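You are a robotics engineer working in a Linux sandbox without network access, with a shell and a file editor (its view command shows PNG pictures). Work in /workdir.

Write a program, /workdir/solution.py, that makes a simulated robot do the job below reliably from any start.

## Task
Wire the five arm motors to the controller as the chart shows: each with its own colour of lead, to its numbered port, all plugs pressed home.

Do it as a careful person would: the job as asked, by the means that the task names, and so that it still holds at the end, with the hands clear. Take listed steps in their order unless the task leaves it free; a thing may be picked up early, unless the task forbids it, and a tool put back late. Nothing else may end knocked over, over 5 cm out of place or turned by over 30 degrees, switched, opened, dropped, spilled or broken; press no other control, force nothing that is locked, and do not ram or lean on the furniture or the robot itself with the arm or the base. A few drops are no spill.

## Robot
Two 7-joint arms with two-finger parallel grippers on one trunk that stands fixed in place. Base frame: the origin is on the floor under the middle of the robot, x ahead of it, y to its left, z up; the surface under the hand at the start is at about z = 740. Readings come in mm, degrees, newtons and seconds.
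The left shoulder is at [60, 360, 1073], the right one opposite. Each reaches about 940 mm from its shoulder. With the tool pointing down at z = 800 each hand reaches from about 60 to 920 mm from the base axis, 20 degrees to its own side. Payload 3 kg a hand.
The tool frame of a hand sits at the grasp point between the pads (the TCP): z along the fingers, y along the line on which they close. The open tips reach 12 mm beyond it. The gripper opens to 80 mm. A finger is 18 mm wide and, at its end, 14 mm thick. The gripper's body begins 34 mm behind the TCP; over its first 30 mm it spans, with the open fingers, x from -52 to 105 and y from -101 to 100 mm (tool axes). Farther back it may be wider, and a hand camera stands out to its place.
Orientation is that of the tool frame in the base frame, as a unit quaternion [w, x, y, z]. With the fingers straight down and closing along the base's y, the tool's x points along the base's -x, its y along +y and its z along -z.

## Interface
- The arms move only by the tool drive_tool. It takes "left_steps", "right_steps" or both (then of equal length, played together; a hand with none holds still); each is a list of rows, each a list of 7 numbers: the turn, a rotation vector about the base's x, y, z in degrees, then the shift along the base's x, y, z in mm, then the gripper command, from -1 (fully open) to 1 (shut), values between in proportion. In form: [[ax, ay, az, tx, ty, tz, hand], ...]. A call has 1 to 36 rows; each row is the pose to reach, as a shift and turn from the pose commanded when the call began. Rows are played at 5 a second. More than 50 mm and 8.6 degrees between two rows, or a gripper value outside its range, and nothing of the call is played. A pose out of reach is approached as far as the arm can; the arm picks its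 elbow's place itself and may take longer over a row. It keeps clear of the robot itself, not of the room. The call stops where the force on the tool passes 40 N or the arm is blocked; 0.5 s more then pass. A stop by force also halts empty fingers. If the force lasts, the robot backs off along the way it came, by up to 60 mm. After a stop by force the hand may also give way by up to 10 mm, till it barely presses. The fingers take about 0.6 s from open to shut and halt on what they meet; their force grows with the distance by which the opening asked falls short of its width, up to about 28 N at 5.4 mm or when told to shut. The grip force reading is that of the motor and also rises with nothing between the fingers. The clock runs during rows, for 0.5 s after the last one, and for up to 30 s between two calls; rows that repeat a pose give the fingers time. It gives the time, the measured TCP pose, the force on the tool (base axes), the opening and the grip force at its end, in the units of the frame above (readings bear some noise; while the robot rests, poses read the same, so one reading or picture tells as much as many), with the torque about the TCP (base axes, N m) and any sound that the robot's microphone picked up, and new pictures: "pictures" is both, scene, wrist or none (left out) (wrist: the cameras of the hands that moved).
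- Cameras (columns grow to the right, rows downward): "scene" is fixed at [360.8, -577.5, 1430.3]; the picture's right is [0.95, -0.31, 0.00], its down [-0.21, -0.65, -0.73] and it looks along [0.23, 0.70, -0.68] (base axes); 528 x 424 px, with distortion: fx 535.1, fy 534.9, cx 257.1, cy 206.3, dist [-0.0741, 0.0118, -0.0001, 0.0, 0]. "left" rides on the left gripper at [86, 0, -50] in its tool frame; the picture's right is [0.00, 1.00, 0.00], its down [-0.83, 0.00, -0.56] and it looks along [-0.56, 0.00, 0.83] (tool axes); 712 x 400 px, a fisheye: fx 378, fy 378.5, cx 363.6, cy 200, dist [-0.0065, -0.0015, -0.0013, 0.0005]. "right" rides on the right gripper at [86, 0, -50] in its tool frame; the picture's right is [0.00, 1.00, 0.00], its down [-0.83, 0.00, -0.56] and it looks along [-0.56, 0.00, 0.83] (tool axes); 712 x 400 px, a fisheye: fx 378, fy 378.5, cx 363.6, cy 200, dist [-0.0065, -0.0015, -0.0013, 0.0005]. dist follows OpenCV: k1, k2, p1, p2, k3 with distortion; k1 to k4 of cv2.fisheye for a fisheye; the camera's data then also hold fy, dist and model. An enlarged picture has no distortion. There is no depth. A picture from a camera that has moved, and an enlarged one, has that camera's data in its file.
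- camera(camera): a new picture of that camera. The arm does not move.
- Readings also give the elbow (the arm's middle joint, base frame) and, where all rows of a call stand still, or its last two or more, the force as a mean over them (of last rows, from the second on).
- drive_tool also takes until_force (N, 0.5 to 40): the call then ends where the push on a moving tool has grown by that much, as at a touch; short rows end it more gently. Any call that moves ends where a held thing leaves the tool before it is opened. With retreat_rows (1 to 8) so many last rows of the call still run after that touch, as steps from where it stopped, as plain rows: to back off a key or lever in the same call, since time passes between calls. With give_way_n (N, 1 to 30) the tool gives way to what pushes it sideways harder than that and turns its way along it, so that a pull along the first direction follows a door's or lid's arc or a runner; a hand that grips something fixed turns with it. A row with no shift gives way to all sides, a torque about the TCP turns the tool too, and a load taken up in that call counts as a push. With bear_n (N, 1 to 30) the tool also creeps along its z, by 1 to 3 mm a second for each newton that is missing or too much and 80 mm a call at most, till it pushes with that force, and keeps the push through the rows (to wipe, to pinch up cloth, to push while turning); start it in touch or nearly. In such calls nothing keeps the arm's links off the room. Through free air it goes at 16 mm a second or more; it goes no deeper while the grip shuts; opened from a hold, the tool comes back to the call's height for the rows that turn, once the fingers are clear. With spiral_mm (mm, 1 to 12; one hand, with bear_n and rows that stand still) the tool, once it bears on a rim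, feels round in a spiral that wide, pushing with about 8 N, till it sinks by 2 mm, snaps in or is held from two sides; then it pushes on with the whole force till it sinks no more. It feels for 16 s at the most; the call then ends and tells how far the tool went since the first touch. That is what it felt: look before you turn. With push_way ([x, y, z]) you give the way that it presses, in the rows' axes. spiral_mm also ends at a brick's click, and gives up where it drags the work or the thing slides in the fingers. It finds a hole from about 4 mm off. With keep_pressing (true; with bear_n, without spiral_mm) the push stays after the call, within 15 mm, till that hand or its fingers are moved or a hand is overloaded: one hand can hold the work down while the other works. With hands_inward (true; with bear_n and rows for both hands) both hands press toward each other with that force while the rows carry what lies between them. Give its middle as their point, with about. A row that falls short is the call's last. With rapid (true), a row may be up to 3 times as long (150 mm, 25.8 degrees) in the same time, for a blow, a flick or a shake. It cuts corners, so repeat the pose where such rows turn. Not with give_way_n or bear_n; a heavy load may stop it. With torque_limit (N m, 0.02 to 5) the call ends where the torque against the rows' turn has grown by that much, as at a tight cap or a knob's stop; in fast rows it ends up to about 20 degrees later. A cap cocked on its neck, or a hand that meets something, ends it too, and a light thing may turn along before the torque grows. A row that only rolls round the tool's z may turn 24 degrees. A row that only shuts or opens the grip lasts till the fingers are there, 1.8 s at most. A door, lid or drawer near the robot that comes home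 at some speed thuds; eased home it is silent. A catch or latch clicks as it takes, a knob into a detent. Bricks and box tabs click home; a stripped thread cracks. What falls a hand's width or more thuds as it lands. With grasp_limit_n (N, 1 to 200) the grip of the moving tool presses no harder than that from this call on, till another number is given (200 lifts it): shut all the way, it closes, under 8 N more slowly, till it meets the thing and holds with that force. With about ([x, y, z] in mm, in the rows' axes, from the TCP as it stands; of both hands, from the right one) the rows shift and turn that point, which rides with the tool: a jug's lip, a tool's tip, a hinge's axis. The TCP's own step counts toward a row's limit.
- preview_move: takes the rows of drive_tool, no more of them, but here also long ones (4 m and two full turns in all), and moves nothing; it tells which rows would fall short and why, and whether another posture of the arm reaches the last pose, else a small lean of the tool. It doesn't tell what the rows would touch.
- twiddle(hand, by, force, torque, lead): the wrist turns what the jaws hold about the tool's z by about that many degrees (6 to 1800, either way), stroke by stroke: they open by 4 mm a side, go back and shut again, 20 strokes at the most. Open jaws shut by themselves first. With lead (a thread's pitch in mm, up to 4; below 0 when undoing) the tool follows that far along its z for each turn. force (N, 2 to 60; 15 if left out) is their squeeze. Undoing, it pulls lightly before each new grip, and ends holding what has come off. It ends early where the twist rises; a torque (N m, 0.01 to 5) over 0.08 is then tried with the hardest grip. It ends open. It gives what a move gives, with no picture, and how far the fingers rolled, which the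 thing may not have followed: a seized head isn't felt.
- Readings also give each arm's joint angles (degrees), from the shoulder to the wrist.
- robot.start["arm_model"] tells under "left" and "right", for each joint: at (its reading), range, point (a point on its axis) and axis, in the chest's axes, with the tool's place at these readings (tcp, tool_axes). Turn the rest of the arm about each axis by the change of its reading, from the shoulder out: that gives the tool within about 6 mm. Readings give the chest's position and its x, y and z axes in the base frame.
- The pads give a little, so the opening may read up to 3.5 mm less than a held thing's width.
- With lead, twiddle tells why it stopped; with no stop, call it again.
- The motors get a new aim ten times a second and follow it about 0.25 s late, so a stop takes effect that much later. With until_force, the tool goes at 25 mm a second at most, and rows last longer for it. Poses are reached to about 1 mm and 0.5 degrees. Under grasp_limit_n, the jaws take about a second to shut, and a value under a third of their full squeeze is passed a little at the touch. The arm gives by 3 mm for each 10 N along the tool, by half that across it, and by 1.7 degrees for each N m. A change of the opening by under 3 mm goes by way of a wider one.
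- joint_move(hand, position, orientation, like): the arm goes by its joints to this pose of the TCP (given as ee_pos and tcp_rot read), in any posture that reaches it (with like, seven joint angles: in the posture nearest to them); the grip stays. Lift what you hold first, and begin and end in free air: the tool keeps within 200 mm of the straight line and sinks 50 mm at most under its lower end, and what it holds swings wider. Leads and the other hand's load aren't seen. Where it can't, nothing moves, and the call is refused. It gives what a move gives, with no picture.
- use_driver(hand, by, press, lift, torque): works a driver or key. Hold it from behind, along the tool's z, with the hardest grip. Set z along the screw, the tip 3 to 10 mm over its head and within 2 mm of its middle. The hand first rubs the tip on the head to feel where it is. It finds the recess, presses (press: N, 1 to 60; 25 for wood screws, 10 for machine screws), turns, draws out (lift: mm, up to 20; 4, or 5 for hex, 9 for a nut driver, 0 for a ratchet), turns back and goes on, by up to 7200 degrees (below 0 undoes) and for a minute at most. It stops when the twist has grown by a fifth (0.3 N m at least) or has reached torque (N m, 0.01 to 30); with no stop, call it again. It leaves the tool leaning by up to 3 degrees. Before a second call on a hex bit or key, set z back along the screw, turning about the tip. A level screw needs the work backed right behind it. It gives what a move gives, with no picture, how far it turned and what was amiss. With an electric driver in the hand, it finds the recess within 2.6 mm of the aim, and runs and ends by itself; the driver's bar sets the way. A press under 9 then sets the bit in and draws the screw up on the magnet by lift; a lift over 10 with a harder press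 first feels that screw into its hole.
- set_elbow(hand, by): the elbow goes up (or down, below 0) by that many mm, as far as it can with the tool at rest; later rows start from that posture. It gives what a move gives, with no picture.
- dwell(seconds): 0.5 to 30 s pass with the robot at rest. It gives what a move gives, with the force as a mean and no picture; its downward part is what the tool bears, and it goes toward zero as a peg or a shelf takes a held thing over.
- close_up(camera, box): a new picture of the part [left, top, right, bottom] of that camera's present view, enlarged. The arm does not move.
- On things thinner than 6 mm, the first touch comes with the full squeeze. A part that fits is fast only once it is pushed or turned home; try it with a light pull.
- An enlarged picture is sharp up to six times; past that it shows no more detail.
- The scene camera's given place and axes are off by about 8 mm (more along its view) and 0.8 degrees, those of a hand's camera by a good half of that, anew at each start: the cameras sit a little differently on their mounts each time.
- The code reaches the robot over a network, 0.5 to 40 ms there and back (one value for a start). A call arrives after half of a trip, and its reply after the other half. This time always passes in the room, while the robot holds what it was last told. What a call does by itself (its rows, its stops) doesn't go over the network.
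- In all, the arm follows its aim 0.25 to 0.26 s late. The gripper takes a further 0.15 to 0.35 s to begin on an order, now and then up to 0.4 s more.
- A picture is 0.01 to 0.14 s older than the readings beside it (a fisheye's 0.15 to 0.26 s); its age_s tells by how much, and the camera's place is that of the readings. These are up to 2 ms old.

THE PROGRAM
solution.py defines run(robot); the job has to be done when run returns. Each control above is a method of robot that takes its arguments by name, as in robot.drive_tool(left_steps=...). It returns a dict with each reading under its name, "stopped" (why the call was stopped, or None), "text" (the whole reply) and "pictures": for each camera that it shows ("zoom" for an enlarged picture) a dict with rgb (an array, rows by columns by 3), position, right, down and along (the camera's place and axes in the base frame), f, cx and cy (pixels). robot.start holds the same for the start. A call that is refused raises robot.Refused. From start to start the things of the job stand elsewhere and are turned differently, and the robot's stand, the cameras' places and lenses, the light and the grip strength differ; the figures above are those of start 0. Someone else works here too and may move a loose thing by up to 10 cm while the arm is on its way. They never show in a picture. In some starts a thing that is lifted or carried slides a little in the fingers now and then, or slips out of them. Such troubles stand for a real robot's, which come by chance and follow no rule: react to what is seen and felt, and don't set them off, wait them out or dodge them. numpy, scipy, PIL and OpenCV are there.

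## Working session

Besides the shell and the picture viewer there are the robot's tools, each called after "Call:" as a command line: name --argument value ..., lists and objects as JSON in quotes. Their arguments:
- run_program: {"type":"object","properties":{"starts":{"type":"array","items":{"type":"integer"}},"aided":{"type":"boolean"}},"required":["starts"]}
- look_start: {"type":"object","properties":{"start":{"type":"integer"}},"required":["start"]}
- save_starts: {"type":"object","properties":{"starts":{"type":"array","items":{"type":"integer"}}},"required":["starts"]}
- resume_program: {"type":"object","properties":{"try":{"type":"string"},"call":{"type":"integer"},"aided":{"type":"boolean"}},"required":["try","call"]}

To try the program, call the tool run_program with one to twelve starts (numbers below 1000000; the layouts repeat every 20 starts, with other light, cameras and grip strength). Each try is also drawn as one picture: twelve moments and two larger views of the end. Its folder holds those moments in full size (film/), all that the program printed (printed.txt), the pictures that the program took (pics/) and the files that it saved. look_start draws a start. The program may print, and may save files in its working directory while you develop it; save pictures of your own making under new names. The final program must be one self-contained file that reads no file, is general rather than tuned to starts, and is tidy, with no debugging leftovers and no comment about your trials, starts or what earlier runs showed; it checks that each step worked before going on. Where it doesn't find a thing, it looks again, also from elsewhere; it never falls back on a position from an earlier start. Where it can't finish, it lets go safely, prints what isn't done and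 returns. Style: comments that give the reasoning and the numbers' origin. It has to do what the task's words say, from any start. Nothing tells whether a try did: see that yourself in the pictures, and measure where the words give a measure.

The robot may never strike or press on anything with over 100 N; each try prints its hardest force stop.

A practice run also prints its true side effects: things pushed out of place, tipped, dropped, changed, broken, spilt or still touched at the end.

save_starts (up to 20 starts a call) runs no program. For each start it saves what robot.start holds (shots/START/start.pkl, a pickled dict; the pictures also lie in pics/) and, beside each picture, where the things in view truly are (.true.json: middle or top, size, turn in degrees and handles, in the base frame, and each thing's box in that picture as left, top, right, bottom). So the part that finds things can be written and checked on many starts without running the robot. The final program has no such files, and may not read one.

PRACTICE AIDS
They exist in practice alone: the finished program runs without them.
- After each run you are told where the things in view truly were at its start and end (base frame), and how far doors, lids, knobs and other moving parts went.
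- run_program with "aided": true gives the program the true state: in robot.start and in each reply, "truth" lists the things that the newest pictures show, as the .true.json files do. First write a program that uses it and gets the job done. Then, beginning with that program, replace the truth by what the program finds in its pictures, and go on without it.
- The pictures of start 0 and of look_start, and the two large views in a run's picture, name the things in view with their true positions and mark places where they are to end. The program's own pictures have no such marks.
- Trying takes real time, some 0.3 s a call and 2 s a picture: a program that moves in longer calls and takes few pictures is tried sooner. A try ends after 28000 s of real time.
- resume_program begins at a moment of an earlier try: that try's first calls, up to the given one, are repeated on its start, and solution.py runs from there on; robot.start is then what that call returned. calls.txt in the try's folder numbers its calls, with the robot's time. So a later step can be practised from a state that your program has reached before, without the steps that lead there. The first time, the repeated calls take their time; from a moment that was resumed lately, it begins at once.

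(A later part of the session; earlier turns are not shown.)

```bash
cd /workdir && wc -l src/*.py && cat src/a_base.py
```

```text
  372 src/a_base.py
  190 src/b_plugs.py
  155 src/c_arms.py
  472 src/d_job.py
 1189 total
"""Wire five arm motors to their controller, as the chart on the table shows.

A lead lies flat, but its plugs go into the sockets from above, so both plugs need a new grip.
For each lead the arm that will reach its port is the "port hand", the other the "motor hand":

1. The port hand lifts the lead by one plug, so that the other plug hangs nose down.
2. The motor hand takes the hanging plug from the side and offers its rear to the port hand,
   which lets the first plug go and grips this one from behind.
3. The motor hand takes the plug that now hangs, slanting, so that it can set it from the front.
4. The port hand presses its plug into the port, then the motor hand its plug into the motor.

The next step always follows from what the hands are felt to hold, so a slip only sets the
sequence back. Lengths are in mm, angles in degrees. Sizes of things were measured in pictures.
"""
import itertools

import cv2
import numpy as np
from scipy.optimize import least_squares, linear_sum_assignment
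from scipy.signal import fftconvolve
from scipy.spatial.transform import Rotation

HANDS = ('left', 'right')
SIDE = {'left': 1, 'right': -1}
OTHER = {'left': 'right', 'right': 'left'}
UP = np.array([0.0, 0.0, 1.0])
COLOURS = ('red', 'yellow', 'green', 'blue', 'white')
MOTORS = ('WAIST', 'SHOULDER', 'ELBOW', 'WRIST', 'GRIPPER')
PORTS = ('1', '2', '3', '4', '5')

# Board frame: origin in the rim of the middle motor's socket, x toward the controller, z up.
# Motors and ports both count from the left, 62 apart; the rims are 50 above the table.
SOCKETS = {name: np.array([x, 62.0 * (2 - row), 0.0])
           for x, names in ((0, MOTORS), (109, PORTS)) for row, name in enumerate(names)}
BOARD_HEIGHT = 50
TABLE_Z = 740

# Plug frame: origin in the body's front face, z along the nose, y across the 17 mm width.
BODY, NOSE = 24.0, 7.7


class Trouble(Exception):
    """A step did not work; the job goes on from whatever the hands still hold."""


# ---------------------------------------------------------------------------------- geometry

def unit(v):
    return v / (np.linalg.norm(v, axis=-1, keepdims=True) + 1e-12)


def turn(vector):
    return Rotation.from_rotvec(vector, degrees=True).as_matrix()


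def rotvec(R):
    return Rotation.from_matrix(R).as_rotvec(degrees=True)


def heading(angle):
    return np.array([np.cos(np.radians(angle)), np.sin(np.radians(angle)), 0.0])


def azimuth(v):
    return np.degrees(np.arctan2(v[1], v[0]))


def elevation(v):
    return np.degrees(np.arctan2(v[2], np.hypot(v[0], v[1])))


def wrap(angle, period=360):
    return (angle + period / 2) % period - period / 2


def aim(angle, pitch):
    """Tool axes for fingers that point toward an azimuth and down by pitch, the camera below."""
    ahead, t = heading(angle), np.radians(pitch)
    x, z = -UP * np.cos(t) - ahead * np.sin(t), ahead * np.cos(t) - UP * np.sin(t)
    return np.column_stack([x, np.cross(z, x), z])


def inward(hand):
    return -90 * SIDE[hand]


def grid(*axes):
    return np.stack(np.meshgrid(*axes, indexing='ij'), -1).astype(float)


class Pose:
    """A frame's origin p and axes R; calling it carries points out of that frame."""

    def __init__(self, p, R=np.eye(3)):
        self.p, self.R = np.array(p, float), R

    def __call__(self, points):
        return self.p + np.asarray(points) @ self.R.T

    def __matmul__(self, other):
        return Pose(self(other.p), self.R @ other.R)

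    def __add__(self, shift):
        return Pose(self.p + shift, self.R)

    def inverse(self):
        return Pose(-self.p @ self.R, self.R.T)

    def back(self, distance):
        return self + -distance * self.R[:, 2]


def depth_in(points, low, high):
    """How far points lie inside a box; below zero outside it."""
    return np.minimum(points - low, np.subtract(high, points)).min(-1)


# ---------------------------------------------------------------------------------- pictures

class View:
    """A picture with its camera. seat: the mount's error (shift, turn) in the camera's axes."""

    def __init__(self, picture, seat=np.zeros(6)):
        self.picture, self.rgb = picture, picture['rgb']
        axes = np.array([picture[k] for k in ('right', 'down', 'along')], float).T
        self.position = picture['position'] + axes @ seat[:3]
        self.axes = axes @ turn(seat[3:])
        self.focal = np.array([picture['f'], picture.get('fy', picture['f'])])
        self.centre = np.array([picture['cx'], picture['cy']])

    def project(self, points):
        X = (points - self.position) @ self.axes
        r = np.hypot(X[..., 0], X[..., 1]) + 1e-9
        k = self.picture.get('dist', (0, 0))
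        if self.picture.get('model') == 'fisheye':
            t = np.arctan2(r, X[..., 2])
            spread = t * np.polyval([k[3], k[2], k[1], k[0], 1], t * t)
        else:
            t = r / np.maximum(X[..., 2], 1e-3)
            spread = t * np.polyval([k[1], k[0], 1], np.minimum(t * t, 1))
        return self.centre + self.focal * X[..., :2] * (spread / r)[..., None]

    def ray(self, pixel):
        """The line of sight through a pixel of an enlarged (undistorted) picture."""
        return self.axes @ unit(np.r_[(pixel - self.centre) / self.focal, 1.0])

    def scale(self, point):
        """Pixels for each mm at that point."""
        return self.focal[0] / np.linalg.norm(point - self.position)

    def sample(self, image, points):
        """The image's values where the points appear; NaN outside it."""
        uv = self.project(points).astype(np.float32)
        values = cv2.remap(image.astype(np.float32, copy=False), uv.reshape(-1, *uv.shape[-2:]),
                           None, cv2.INTER_LINEAR, borderValue=(np.nan,) * 4)
        return values.reshape(uv.shape[:-1] + image.shape[2:])


def tint(rgb, colour):
    """How much each pixel has a lead's colour, 0 to 1. Ratios keep shade from mattering."""
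    r, g, b = np.moveaxis(rgb.astype(np.float32), -1, 0)
    total = r + g + b + 30
    # The second number is the excess that the lead's plastic shows. The other terms keep out
    # orange, bare wood and the mat's bluish green. White is what has no other colour.
    excess, full = {'red': (r - np.maximum(g, b) - 2 * np.abs(g - b), 0.3),
                    'yellow': (np.minimum(r, g) - b - 0.5 * np.abs(r - g) - 0.06 * total, 0.2),
                    'green': (g - np.maximum(r, b) - 0.7 * np.maximum(b - r, 0), 0.17),
                    'blue': (b - np.maximum(r, g) - 0.03 * total, 0.16),
                    'white': (total, 4)}[colour]
    return np.clip(excess / total / full, 0, 1)


def correlate(image, pattern):
    return fftconvolve(image, pattern[::-1, ::-1].conj(), 'valid').real


def blobs(mask, least_width):
    """Areas and centres (column, row) of the mask's parts that are at least that many px wide."""
    disc = cv2.getStructuringElement(cv2.MORPH_ELLIPSE, (int(least_width) | 1,) * 2)
    solid = cv2.morphologyEx(mask.astype(np.uint8), cv2.MORPH_OPEN, disc)
    _, _, stats, centres = cv2.connectedComponentsWithStats(solid)
    return zip(stats[1:, cv2.CC_STAT_AREA], centres[1:])


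# --------------------------------------------------------------------------- board and chart

MOTOR_ROW = ([-24, -145, -50], [18, 145, 0])
CONTROLLER = ([79, -148, -50], [133, 148, 0])


def search(points, rate, middle, span, steps):
    """The best rated upright pose for a pattern of points, and its rating.

    middle and span are x, y and yaw, steps the first grid's; finer grids follow round the best.
    """
    best, span, steps = (np.array(v, float) for v in (middle, span, steps))
    for _ in range(3):
        tried = best + grid(*map(np.arange, -span, span + 1e-6, steps)).reshape(-1, 3)
        turned = points @ turn(tried[:, 2:] * UP).transpose(0, 2, 1)
        score = np.nan_to_num(rate(turned + (tried * [1, 1, 0])[:, None]), nan=-1)
        best, span, steps = tried[score.argmax()], 2 * steps, steps / 3
    return Pose(best * [1, 1, 0], turn(best[2] * UP)), score.max()


def find_board(views):
    """The board's pose to about 15 mm: two rows whose tops are dark in every view."""
    rows = 62 * np.arange(-2, 3)
    # Pairs of points inside and outside an edge, off the print: both rears and both ends.
    edges = [(grid([7], rows), grid([28], rows)), (grid([118], rows), grid([146], rows))]
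    edges += [(grid([-4, 6, 104, 113, 122], [134 * end]), grid([-4, 6, 104, 113, 122], [160 * end]))
              for end in (-1, 1)]
    points = np.c_[np.concatenate([side.reshape(5, 2) for edge in edges for side in edge]),
                   np.full(40, TABLE_Z + BOARD_HEIGHT)]
    images = []
    for view in views:
        _, g, b = np.moveaxis(view.rgb + 10.0, -1, 0)
        light = np.log(np.clip(g, 55, 120)) + 2 * np.clip(1 - b / g, 0.05, 0.25)  # the mat counts as light
        images.append(cv2.GaussianBlur(light, (0, 0), 4))

    def rate(world):
        light = np.fmax.reduce([view.sample(image, world) for view, image in zip(views, images)])
        contrast = np.diff(light.reshape(-1, 4, 2, 5), axis=2)[:, :, 0]
        return contrast.mean((1, 2)) - 0.5 * contrast.std((1, 2))

    place, score = search(points, rate, [600, 0, 0], [204, 300, 30], [12, 12, 6])
    if score < 0.2:
        raise Trouble('the board is not in sight')
    return place + (TABLE_Z + BOARD_HEIGHT) * UP


def find_socket(view, place, radius, sizes=(1,)):
    """The middle of a socket's bright rim (9.1 x 14.3, 0.85 wide) near a pose, or None."""
    pitch = 0.25
    n = int(radius / pitch)
    plane = grid(np.arange(-26 - n, 27 + n), np.arange(-37 - n, 38 + n), [0])[:, :, 0] * pitch
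    flat = view.sample(view.rgb[..., 0], place(plane))
    if np.isnan(flat).mean() > 0.6:
        return None
    flat, scores = np.nan_to_num(flat).astype(float), []
    for size in sizes:
        outside = (np.abs(plane[n:-n, n:-n, :2]) / size - [4.55, 7.15]).max(-1)
        band = 1.0 * ((outside > -1) & (outside < 1.5))
        rim = np.clip(1.4 - np.abs(outside + 0.425) / 0.5, 0, 1)
        rim = band * (rim - np.average(rim, weights=band))
        spread = correlate(flat ** 2 + 1, band) - correlate(flat, band) ** 2 / band.sum()
        scores.append(correlate(flat, rim) / np.sqrt(spread * (rim ** 2).sum()))
    score = max(scores, key=np.max)
    i, j = np.unravel_index(score.argmax(), score.shape)
    if score[i, j] < 0.65 or not (0 < i < 2 * n and 0 < j < 2 * n):
        return None
    peak = [(c - a) / (2 * (2 * b - a - c) + 1e-9)
            for a, b, c in (score[i - 1:i + 2, j], score[i, j - 1:j + 2])]
    return place([(i + peak[0] - n) * pitch, (j + peak[1] - n) * pitch, 0])


def calibrate(board, pictures):
    """The board's exact pose and both cameras' seats, from (hand, picture) pairs of the board.

    A seat error turns with the hand and the board does not, which tells the two apart.
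    """
    def unpack(x):
        return (Pose(board.p + x[:3], turn(x[3] * UP) @ board.R),
                {'left': x[4:10], 'right': x[10:16]}, x[16:].reshape(-1, 3))

    def misses(x):
        place, seats, wobble = unpack(x)
        views = [View(picture, seats[hand]) for hand, picture in pictures]
        seen = [(view.project(place(rims[:, :3]) + shift) - rims[:, 3:]).ravel() / view.scale(place.p) / 0.12
                for view, shift, rims in zip(views, wobble, sightings)]
        # Rims are found to about 0.12, each picture's pose is off by about 0.4, and the table's
        # height is given.
        return np.concatenate(seen + [wobble.ravel() / 0.4, [x[2] / 0.4],
                                      x[4:16] / np.tile([8, 8, 8, 0.6, 0.6, 0.6], 2)])

    x = np.zeros(16 + 3 * len(pictures))
    # At first a camera may sit 12 mm too high or low, which changes a rim's size by 6 %.
    for radius, sizes in ((26, (0.95, 1, 1.05)), (4, (1,))):
        place, seats, _ = unpack(x)
        sightings = []
        for hand, picture in pictures:
            view = View(picture, seats[hand])
            rims = [(socket, find_socket(view, place @ Pose(socket), radius, sizes))
                    for socket in SOCKETS.values()]
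            sightings.append(np.reshape([[*socket, *view.project(rim)] for socket, rim in rims
                                         if rim is not None], (-1, 5)))
        if min(sum(len(rims) for (owner, _), rims in zip(pictures, sightings) if owner == hand)
               for hand in HANDS) < 8:
            raise Trouble('too few sockets are seen')
        for loss in ('soft_l1', 'cauchy'):
            x = least_squares(misses, x, loss=loss, f_scale=2, max_nfev=25).x
    return unpack(x)[:2]


# The chart is an A3 sheet that leans back by 28. Chart frame: origin under the middle of the
# sheet, x to the rear, y to the reader's left. ROWS are measured up the sheet.
SLOPE = np.array([np.sin(np.radians(28)), 0, np.cos(np.radians(28))])
ROWS = 209 - 44.5 * np.arange(5)


def on_sheet(right, up):
    across, along = np.meshgrid(right, up)
    return along[..., None] * SLOPE - across[..., None] * np.array([0, 1, 0])


def find_chart(views, board):
    """The chart's pose, by its column of colour bars and of digits on even paper."""
    ink = on_sheet([-50, -30, -10, 80, 100, 121, 165], ROWS).reshape(-1, 3)
    paper = np.concatenate([on_sheet([-203, -64, 137, 195], ROWS).reshape(-1, 3),
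                            on_sheet([-45, 35, 115], ROWS - 18).reshape(-1, 3),
                            on_sheet([-45, 115], ROWS + 18).reshape(-1, 3)])
    images = [cv2.GaussianBlur(np.log(view.rgb.min(-1) + 15.0), (0, 0), 1.5) for view in views]

    def rate(world):
        light = np.array([view.sample(image, world) for view, image in zip(views, images)])
        dark, even = np.split(np.nan_to_num(light, nan=4.0), [len(ink)], -1)
        return (even.mean(-1) - dark.mean(-1) - 0.5 * even.std(-1)).mean(0)

    table = (board.p[2] - BOARD_HEIGHT) * UP
    place, score = search(np.concatenate([ink, paper]) + table, rate,
                          [*board([270, 0, 0])[:2], 0], [140, 276, 30], [10, 12, 6])
    if score < 0.3:
        raise Trouble('the chart is not in sight')
    return place + table


def glyphs(ink, shape):
    """The ink's bounding box at a standard size, ready to be correlated."""
    rows, columns = np.flatnonzero(ink.sum(1) > 1), np.flatnonzero(ink.sum(0) > 1)
    if min(len(rows), len(columns)) < 3:
        return np.zeros(shape[0] * shape[1])
    box = ink[rows[0]:rows[-1] + 1, columns[0]:columns[-1] + 1].astype(np.float32)
    box = cv2.GaussianBlur(cv2.resize(box, shape, interpolation=cv2.INTER_AREA), (0, 0), 1.2)
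    return unit(box.ravel() - box.mean())


def likeness(cell, words, shape):
    """How well the print in a cell of the chart matches each of the words."""
    grey = np.nan_to_num(cell.mean(-1))
    seen = glyphs(grey < np.percentile(grey, [5, 90]).mean(), shape)
    # The chart's letters have no serifs, but its 1 has a foot.
    drawn = [cv2.putText(np.zeros((80, 400), np.uint8), word, (10, 62),
                         cv2.FONT_HERSHEY_COMPLEX if word == '1' else cv2.FONT_HERSHEY_SIMPLEX,
                         2, 1, 7) for word in words]
    return [seen @ glyphs(ink, shape) for ink in drawn]


def read_chart(views, chart):
    """[(motor, colour, port)]. Each value is used once, which settles doubtful ones."""
    scores = np.zeros((3, 5, 5))
    for view, (row, up) in itertools.product(views, enumerate(ROWS)):
        def cell(left, right, half):
            sheet = on_sheet(np.arange(left, right, 0.5), up - np.arange(-half, half, 0.5))
            return view.sample(view.rgb, chart(sheet))
        bar = np.nan_to_num(cell(85, 120, 6))
        scores[0, row] += likeness(cell(-202, -63, 16), MOTORS, (80, 14))
        scores[1, row] += [tint(bar, colour).mean() for colour in COLOURS]
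        scores[2, row] += likeness(cell(142, 190, 19), PORTS, (14, 20))
    picks = [linear_sum_assignment(score, maximize=True)[1] for score in scores]
    # Swapping any two rows' values must make the reading clearly worse.
    for score, pick in zip(scores / len(views), picks):
        chosen = score[:, pick]
        loss = chosen.diagonal() + chosen.diagonal()[:, None] - chosen - chosen.T
        if loss[~np.eye(5, dtype=bool)].min() < 0.1:
            raise Trouble('the chart cannot be read')
    return [(MOTORS[m], COLOURS[c], PORTS[p]) for m, c, p in zip(*picks)]


def chart_depth(points, chart):
    """How far points lie inside the chart's stand (420 wide, 193 deep, 265 high)."""
    local = chart.inverse()(points)
    behind = local[..., 0] * SLOPE[2] - local[..., 2] * SLOPE[0]
    return np.minimum(behind, depth_in(local, [0, -210, -50], [193, 210, 265]))
```

```bash
cd /workdir && cat src/b_plugs.py
```

```text
# ------------------------------------------------------------------------------------- plugs

# Body, nose and the cable's black boot as rounded boxes: middle, half sizes, radius of the edges.
PARTS = (([0, 0, -BODY / 2], [6.35, 8.65, BODY / 2 + 0.15], 2.2),
         ([0, 0, NOSE / 2 - 2], [3.3, 5.6, NOSE / 2 + 2.1], 1.0),
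         ([0, 0, -BODY - 3.5], [3.15, 3.15, 6.5], 3.15))
MIDDLE = [0, 0, -BODY / 2]


def plug_edges():
    """Places along all edges: the rounding's axis, its direction, both faces, radius, part."""
    rows = []
    for part, (middle, half, radius) in enumerate(PARTS):
        for a, b, c in ((0, 1, 2), (1, 2, 0), (2, 0, 1)):
            length = half[a] - radius - 0.5
            for sb, sc, t in itertools.product((-1, 1), (-1, 1), np.linspace(-1, 1, int(half[a]))):
                along, one, two = np.eye(3)[[a, b, c]] * [[1], [sb], [sc]]
                core = middle + along * t * length + one * (half[b] - radius) + two * (half[c] - radius)
                if length > 0 and (part != 1 or core[2] > 0.5):
                    rows.append((core, along, one, two, radius, part))
    return [np.array(column) for column in zip(*rows)]


EDGES = plug_edges()


def plug_outline(eyes):
    """Edge points, their normals across the line of sight and their weights, for each eye."""
    core, along, one, two, radius, part = EDGES
    sight = core - eyes[:, None]
    faces = ((sight * one).sum(-1) < 0).astype(int) + ((sight * two).sum(-1) < 0)
    normal = unit(np.cross(along, sight))
    normal *= np.sign((normal * (one + two)).sum(-1) + 1e-9)[..., None]
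    points = core + radius[:, None] * np.where((faces == 1)[..., None], normal, unit(one + two))
    # An edge with one face in view is an outline; with two it is a crease, which shows less.
    weight = ((faces == 1) + 0.3 * (faces == 2) * (part < 2)) * np.linalg.norm(
        np.cross(along, unit(sight)), axis=-1)
    for k, (middle, half, _) in enumerate(PARTS):
        ends = [(np.add(middle, np.multiply(half, end)) - points) / (eyes[:, None] - points + 1e-9)
                for end in (-1, 1)]
        weight *= (part == k) | (np.minimum(*ends).max(-1).clip(0) > np.maximum(*ends).min(-1))
    return points, normal, weight


def fit_plug(view, colour, seeds, slack, shows=None):
    """(score, pose) of the plug whose edges match the picture best; the score is their share.

    Each seed is drawn to ever nearer edges. slack: how far it is expected to be off, along and
    about the plug's axes. shows: tells which points are not covered by fingers or a socket.
    """
    p0, R0 = np.array([seed.p for seed in seeds]), np.array([seed.R for seed in seeds])
    p, R = p0, R0
    image = np.dstack([1.8 * np.log(view.rgb + np.float32(100)), 0.7 * tint(view.rgb, colour)])
    stiff = np.diag(1 / np.r_[slack[:3], np.radians(slack[3:])] ** 2)
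    steps = np.linspace(-1, 1, 14)
    between = (steps[1:] + steps[:-1]) / 2
    for reach, rounds, kept in ((4.5, 2, 40), (3, 2, 20), (2, 2, 10), (1.4, 2, 6), (1, 2, 6), (0.7, 3, 1)):
        reach = max(reach, 3.5 / view.scale(p[0]))  # an edge is some 3 px wide
        blurred = cv2.GaussianBlur(image, (0, 0), max(0.5, 0.08 * reach * view.scale(p[0])))
        for _ in range(rounds):
            points, normal, weight = plug_outline(np.einsum('sji,sj->si', R, view.position - p))
            world, across = p[:, None] + points @ R.transpose(0, 2, 1), normal @ R.transpose(0, 2, 1)
            if shows:
                weight *= shows(world)
            profile = view.sample(blurred, world[:, :, None] + across[:, :, None] * reach * steps[:, None])
            jump = np.nan_to_num(np.linalg.norm(np.diff(profile, axis=2), axis=-1))
            faint = 0.02 + 4 * np.percentile(jump, 25)  # less than this is shading or grain
            jump = np.maximum(jump - np.median(jump, axis=-1, keepdims=True), 0)
            best = (np.sqrt(jump) * np.exp(-between ** 2)).argmax(-1).clip(1, len(between) - 2)
            a, b, c = (np.take_along_axis(jump, best[..., None] + k, -1)[..., 0] for k in (-1, 0, 1))
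            offset = reach * (between[best] + (steps[1] - steps[0]) * (c - a) / (a + b + c + 1e-6))
            clear = weight * (1 - 1 / (1 + ((a + b + c) / faint) ** 2))
            J = np.concatenate([normal, np.cross(points, normal)], -1)
            drift = np.c_[np.einsum('sji,sj->si', R, p - p0), np.radians(rotvec(R0.transpose(0, 2, 1) @ R))]
            miss = offset
            for width in (0.6, 0.3, 0.2):
                trust = clear / (1 + (miss / (width * reach)) ** 2) ** 2 / (0.7 * reach) ** 2
                JW = J.transpose(0, 2, 1) * trust[:, None]
                move = np.linalg.solve(JW @ J + stiff,
                                       JW @ offset[..., None] - stiff @ drift[..., None])[..., 0]
                miss = offset - np.einsum('ski,si->sk', J, move)
            p, R = p + np.einsum('sij,sj->si', R, move[:, :3]), R @ turn(np.degrees(move[:, 3:]))
        score = (clear * np.exp(-(miss / (0.3 * reach)) ** 2)).sum(1) / (weight.sum(1) + 1)
        p, R, p0, R0 = (array[np.argsort(-score)[:kept]] for array in (p, R, p0, R0))
    return score.max(), Pose(p[0], R[0])


def hanging_plug(view, colour, guess):
    """(score, pose) of a plug that hangs somewhere in the view, about as the guess does.

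    White plugs hardly differ from a wall, but their edges are sharp. So outlines of many
    attitudes and sizes are slid over the directions of the picture's edges, to seed the fit.
    """
    middle = guess(MIDDLE)
    shrink = 0.8 / view.scale(middle)  # to 1.25 mm a pixel
    image = cv2.GaussianBlur(np.log(view.rgb + np.float32(20)), (0, 0), 1.2)
    # As a squared complex number a gradient keeps its direction and loses its sign.
    field = ((cv2.Scharr(image, -1, 1, 0) + 1j * cv2.Scharr(image, -1, 0, 1)) ** 2).sum(2)
    field /= abs(field) + 12 * np.median(abs(field)) + 0.01
    field = cv2.resize(np.dstack([field.real, field.imag]), None, None, shrink, shrink, cv2.INTER_AREA)
    field = np.pad(cv2.GaussianBlur(field, (0, 0), 0.9) @ np.complex64([1, 1j]), 20)
    field /= abs(field) + 0.15  # or the cable, which is all edge, would outshine the plug
    sight = middle - view.position
    level = unit(np.cross(sight, UP))
    poses, matches = [], []
    for far, yaw, sway, nod in itertools.product((0.78, 0.88, 1, 1.13, 1.27), (0, 45, 90, 135),
                                                 range(-36, 37, 12), range(-30, 31, 20)):
        R = turn(sway * np.cross(level, UP) + nod * level) @ turn(yaw * UP) @ guess.R
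        pose = Pose(view.position + far * sight, R).back(-BODY / 2)
        points, normal, weight = (part[0] for part in plug_outline(pose.inverse()([view.position])))
        at = view.project(pose(points))
        across = unit(view.project(pose(points + 0.1 * normal)) - at) @ [1, 1j]
        pattern = np.zeros((51, 51), np.complex64)
        column, row = np.rint((at - view.project(middle)) * shrink + 25).astype(int).clip(0, 50).T
        weight = weight * (2 - EDGES[1][:, 2])  # crosswise edges tell it from cable and wood grain
        np.add.at(pattern, (row, column), across ** 2 * weight)
        poses.append(pose)
        matches.append(correlate(field, pattern) / np.sqrt(weight.sum()))
    # A lamp or a finger may match best, so the seeds are shared out among several places.
    pixels, seeds = grid(*map(np.arange, matches[0].shape)), []
    off = np.linalg.norm(pixels - view.project(middle)[::-1] * shrink + 5, axis=-1)
    matches = matches * np.exp(-(off / 110) ** 2)  # it seldom hangs over 50 from the guess
    for share in (40, 20, 15, 10, 10):
        near = np.linalg.norm(pixels - pixels.reshape(-1, 2)[matches.max(0).argmax()], axis=-1) < 18
        for k in np.argsort(-matches[:, near].max(1))[:share]:
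            ray = view.ray((pixels[near][matches[k, near].argmax(), ::-1] + 25.5 - 20) / shrink)
            swing = turn(np.degrees(np.cross(unit(sight), ray)))
            seeds.append(Pose(view.position, swing) @ (poses[k] + -view.position))
        matches[:, near] = 0
    first = fit_plug(view, colour, seeds, [12, 12, 12, 15, 15, 25])
    # A plug turned the other way has much the same outline, so all turns get a second chance.
    seeds = [first[1] @ Pose([0, 0, 0], turn(yaw * UP)) + far * (first[1].p - view.position)
             for yaw in range(0, 180, 15) for far in (-0.05, 0, 0.05)]
    return max(first, fit_plug(view, colour, seeds, [12, 12, 12, 15, 15, 15]), key=lambda fit: fit[0])


def held_plug(view, colour, tool, last):
    """(score, pose) of a plug between the pads; it can only have slid or turned in their plane."""
    def shows(points):
        inside = tool.inverse()(points)  # the pads dent and hide the outline
        return (depth_in(inside, [-11, -99, -99], [11, 99, 13]) < 0) | (abs(inside[..., 1]) < 7)

    seeds = [tool @ Pose(last.p + [x, 0, z]) @ Pose([0, 0, 0], last.R) @ Pose(MIDDLE, turn([0, tilt, 0]))
             @ Pose(np.negative(MIDDLE))
             for x in (-4, 0, 4) for z in (-4, 0, 4) for tilt in (-15, 0, 15)]
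    return fit_plug(view, colour, seeds, [6, 1, 6, 2, 15, 2], shows)


def body_colour(view, plug):
    """The mean colour of a plug's body."""
    return view.sample(view.rgb, plug(grid([-2, 2], [-3, 0, 3], [-16, -12, -8]))).mean((0, 1, 2))


def is_colour(rgb, colour):
    return max(COLOURS, key=lambda other: tint(rgb, other)) == colour


def lying_plugs(view, colour, surface):
    """[(score, pose)] of that colour's plugs whose middles lie on a 1 mm grid of points.

    Laid on that surface, a body's blob is centred whatever the viewpoint. White is brighter than
    mat and wood in its weakest channel, at a level that depends on the exposure.
    """
    flat, levels = ((view.sample(view.rgb.min(-1), surface), (55, 72, 94, 122, 158, 205)) if colour == 'white'
                    else (view.sample(tint(view.rgb, colour), surface), (0.3, 0.55)))
    middles, found = [np.divide(flat.shape, 2)], []  # the grid is laid round the likeliest place
    for level in levels:
        for area, (j, i) in blobs(flat > level, 9):
            if 200 < area < 1300 and all(np.hypot(i - k, j - m) > 4 for k, m in middles):
                middles.append((i, j))
    for middle in (surface[int(i), int(j)] for i, j in middles if np.isfinite(flat[int(i), int(j)])):
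        seeds = [Pose(middle, aim(angle, 0)).back(back - BODY / 2)
                 for angle in range(0, 360, 20) for back in (-2, 3, 8)]
        score, plug = fit_plug(view, colour, seeds, [0.5, 8, 8, 20, 2, 2])
        body = body_colour(view, plug @ Pose([-3, 0, 0]))
        boot = view.sample(view.rgb, plug(grid([-2], [-1.5, 0, 1.5], [-27, -29, -31]))).max(-1).min()
        # With colour and black boot, plugs score over 0.85 and patches of mat or wood about 0.55.
        score += 0.3 * tint(body, colour) + 0.25 * min(np.log((body.max() + 10) / (boot + 10)), 1.5)
        if score > 0.8 and is_colour(body, colour):
            found.append((score, plug))
    return found


def is_home(view, colour, home):
    """Whether that colour's plug sits in a socket; one that is not latched stands 6 proud."""
    score, plug = fit_plug(view, colour, [home.back(proud) for proud in (0, 3.5, 7)], [1, 1, 4, 2, 2, 2],
                           lambda points: points[..., 2] > home.p[2] + 0.5)
    return score > 0.3 and plug.p[2] < home.p[2] + 3 and is_colour(body_colour(view, plug), colour)
```

```bash
cd /workdir && cat src/c_arms.py
```

```text
# -------------------------------------------------------------------------------------- arms

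def reach_left(hand, pose):
    """How far the arm is from being stretched out at a pose; the lengths are the arm model's."""
    way = pose.back(207).p - [60, 360 * SIDE[hand], 1073]
    along = way @ pose.R[:, 2]
    # The last joint lets the hand point from 209 inward to 119 outward of the arm's direction;
    # 10 of that are kept for a hand that leans.
    swing = wrap((azimuth(pose.R[:, 1]) - 90 - azimuth(way)) * SIDE[hand] + 45)
    return min(719 - np.hypot(along, np.linalg.norm(way - along * pose.R[:, 2]) - 88),
               3 * (154 - abs(swing)))


def hand_points(opening):
    """Corners of the fingers, and of body, camera and wrist, in the tool's frame."""
    fingers = grid([-9, 9], np.outer([-1, 1], opening / 2 + np.array([0, 14])).ravel(), [12, -10])
    bulk = [grid([-32, 32], np.linspace(-100, 100, 9), [-34, -100]), grid([-52], [-35, 35], [-53, -89]),
            grid([83, 111], [-14, 14], [-56, -84]), grid([-50, 0, 50], [-50, 0, 50], [-140, -200])]
    return fingers.reshape(-1, 3), np.concatenate([part.reshape(-1, 3) for part in bulk])


def rows_for(start, poses):
    return [[*rotvec(pose.R @ start.R.T), *(pose.p - start.p)] for pose in poses]


class Arms:
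    """Moves, grips, pictures and sounds of both arms."""

    def __init__(self, robot):
        self.robot, self.reading = robot, robot.start
        self.opening = dict.fromkeys(HANDS, 80)
        self.seats = dict.fromkeys(HANDS, np.zeros(6))
        self.first = {hand: (self.pose(hand), robot.start['pictures'][hand]) for hand in HANDS}
        self.sounds, self.shut = [], set()
        self.asked = {hand: self.pose(hand).p for hand in HANDS}

    def pose(self, hand):
        w, *xyz = self.reading[hand + '_tcp_rot']
        return Pose(self.reading[hand + '_ee_pos'], Rotation.from_quat([*xyz, w]).as_matrix())

    def width(self, hand):
        return self.reading[hand + '_gripper_width']

    def drive(self, rows, **options):
        """Play each hand's rows (turn and shift); returns why the call was stopped, or None."""
        steps = {hand + '_steps': [[*map(float, row), 1 - self.opening[hand] / 40] for row in rows[hand]]
                 for hand in rows}
        gripping = [hand for hand in self.shut if self.width(hand) > 10]
        self.reading = self.robot.drive_tool(**steps, **options)
        for line in self.reading['text'].splitlines():
            if line.startswith('heard'):
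                self.sounds += [sound for sound in ('snap', 'pop') if sound in line]
        stop = self.reading['stopped']
        for hand in rows:
            self.asked[hand] = (self.pose(hand).p if stop or 'bear_n' in options
                                else self.asked[hand] + rows[hand][-1][3:])
        if any(self.width(hand) < 10 for hand in gripping):
            raise Trouble('a plug slipped from the fingers')
        return stop

    def go(self, *legs, step=45, rest=1, **options):
        """Move through legs, each {hand: pose}, by step mm a row; True if a touch ended it.

        The joints stick within a millimetre or two of their aim, at random, so the start is
        taken half way between where the hand was sent and where it is.
        Yaw is interpolated within the wrist's range and never the short way across its stop.
        """
        def state(hand, pose):
            yaw, roll, pitch = Rotation.from_matrix(pose.R @ aim(0, 0).T).as_euler('ZXY', degrees=True)
            return np.r_[pose.p, wrap(yaw + 70 * SIDE[hand]), roll, pitch]

        def pose_of(hand, values):
            R = Rotation.from_euler('ZXY', values[3:] - [70 * SIDE[hand], 0, 0], degrees=True)
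            return Pose(values[:3], R.as_matrix() @ aim(0, 0))

        hands = [hand for hand in HANDS if any(hand in leg for leg in legs)]
        for hand in hands:
            self.asked[hand] = (self.asked[hand] + self.pose(hand).p) / 2
        corners = [{hand: Pose(self.asked[hand], self.pose(hand).R) for hand in hands}]
        for leg in legs:
            corners.append({**corners[-1], **leg})
        states = np.array([[state(hand, corner[hand]) for hand in hands] for corner in corners])
        change = np.diff(states, axis=0)
        # A row may be 50 mm and 8.6 degrees long; the first and last two are eased.
        times = np.r_[0, np.maximum(np.linalg.norm(change[..., :3], axis=-1) / step,
                                    np.linalg.norm(change[..., 3:], axis=-1) / 7).max(1).cumsum()]
        speeds = np.r_[0.25, 0.6, np.ones(int(times[-1])), 0.6, 0.25] if times[-1] > 1 else np.ones(1)
        ticks = times[-1] * np.r_[0, speeds.cumsum() / speeds.sum(), np.ones(rest)]
        paths = {hand: [pose_of(hand, values) for values in
                        np.transpose([np.interp(ticks, times, column) for column in states[:, k].T])]
                 for k, hand in enumerate(hands)}
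        for k in range(0, len(ticks) - 1, 36):
            stop = self.drive({hand: rows_for(path[k], path[k + 1:k + 37]) for hand, path in paths.items()},
                              **options)
            if stop and 'as much as was asked' in stop:
                return True
            if stop:
                # The way the arms came is the only one that is known to be free.
                k = min(range(len(ticks)), key=lambda k: sum(sum(self.miss(hand, paths[hand][k])) for hand in hands))
                self.drive({hand: rows_for(self.pose(hand), path[k::-1][:4]) for hand, path in paths.items()})
                raise Trouble(stop)
        if not options and any(self.miss(hand, corners[-1][hand])[0] > 12 for hand in hands):
            raise Trouble('an arm fell short')
        return False

    def miss(self, hand, goal):
        pose = self.pose(hand)
        return np.linalg.norm(goal.p - pose.p), np.linalg.norm(rotvec(goal.R @ pose.R.T))

    def settle(self, hand, goal, within):
        """Go to a pose in free air and correct until it reads right."""
        for _ in range(6):
            shift, angle = self.miss(hand, goal)
            if shift < within and angle < within + 0.3:
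                break
            self.go({hand: goal}, step=15, rest=0)

    def creep(self, hand, goal):
        """The last stretch of a way. A touch just short of the goal will do, an earlier one not."""
        if not self.go({hand: goal}, step=5, rest=0, until_force=7):
            self.settle(hand, goal, 1.3)
        elif self.miss(hand, goal)[0] > 5:
            raise Trouble('the hand touched something')

    def jaws(self, hand, opening):
        """Set the opening (0 grips) and return the width that the fingers come to."""
        self.opening[hand] = opening
        self.shut.discard(hand)
        self.drive({hand: np.zeros((1, 6))})
        if not opening:
            self.shut.add(hand)
        return self.width(hand)

    def untwist(self, hand):
        """To dodge the other arm, an arm may wind its upper arm round; this brings the elbow back."""
        joints = list(self.reading[hand + '_joint angles'])
        if abs(joints[2]) > 50:
            joints[:3] = joints[0] + joints[2], 0, 0
            self.reading = self.robot.joint_move(hand=hand, position=self.reading[hand + '_ee_pos'],
                                                 orientation=self.reading[hand + '_tcp_rot'], like=joints)

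    def look(self, hand):
        return View(self.robot.camera(camera=hand)['pictures'][hand], self.seats[hand])

    def zoom(self, hand, point, radius):
        """An enlarged view round a point. The camera rides on the hand, so any picture aims it."""
        tool, picture = self.first[hand]
        view, point = View(picture, self.seats[hand]), (tool @ self.pose(hand).inverse())(point)
        size = np.array(view.rgb.shape[1::-1])
        half = min(radius * view.scale(point), size[1] / 2)
        centre = view.project(point).clip(half, size - half)
        reply = self.robot.close_up(camera=hand, box=[int(v) for v in (*centre - half, *centre + half)])
        return View(reply['pictures']['zoom'], self.seats[hand])
```

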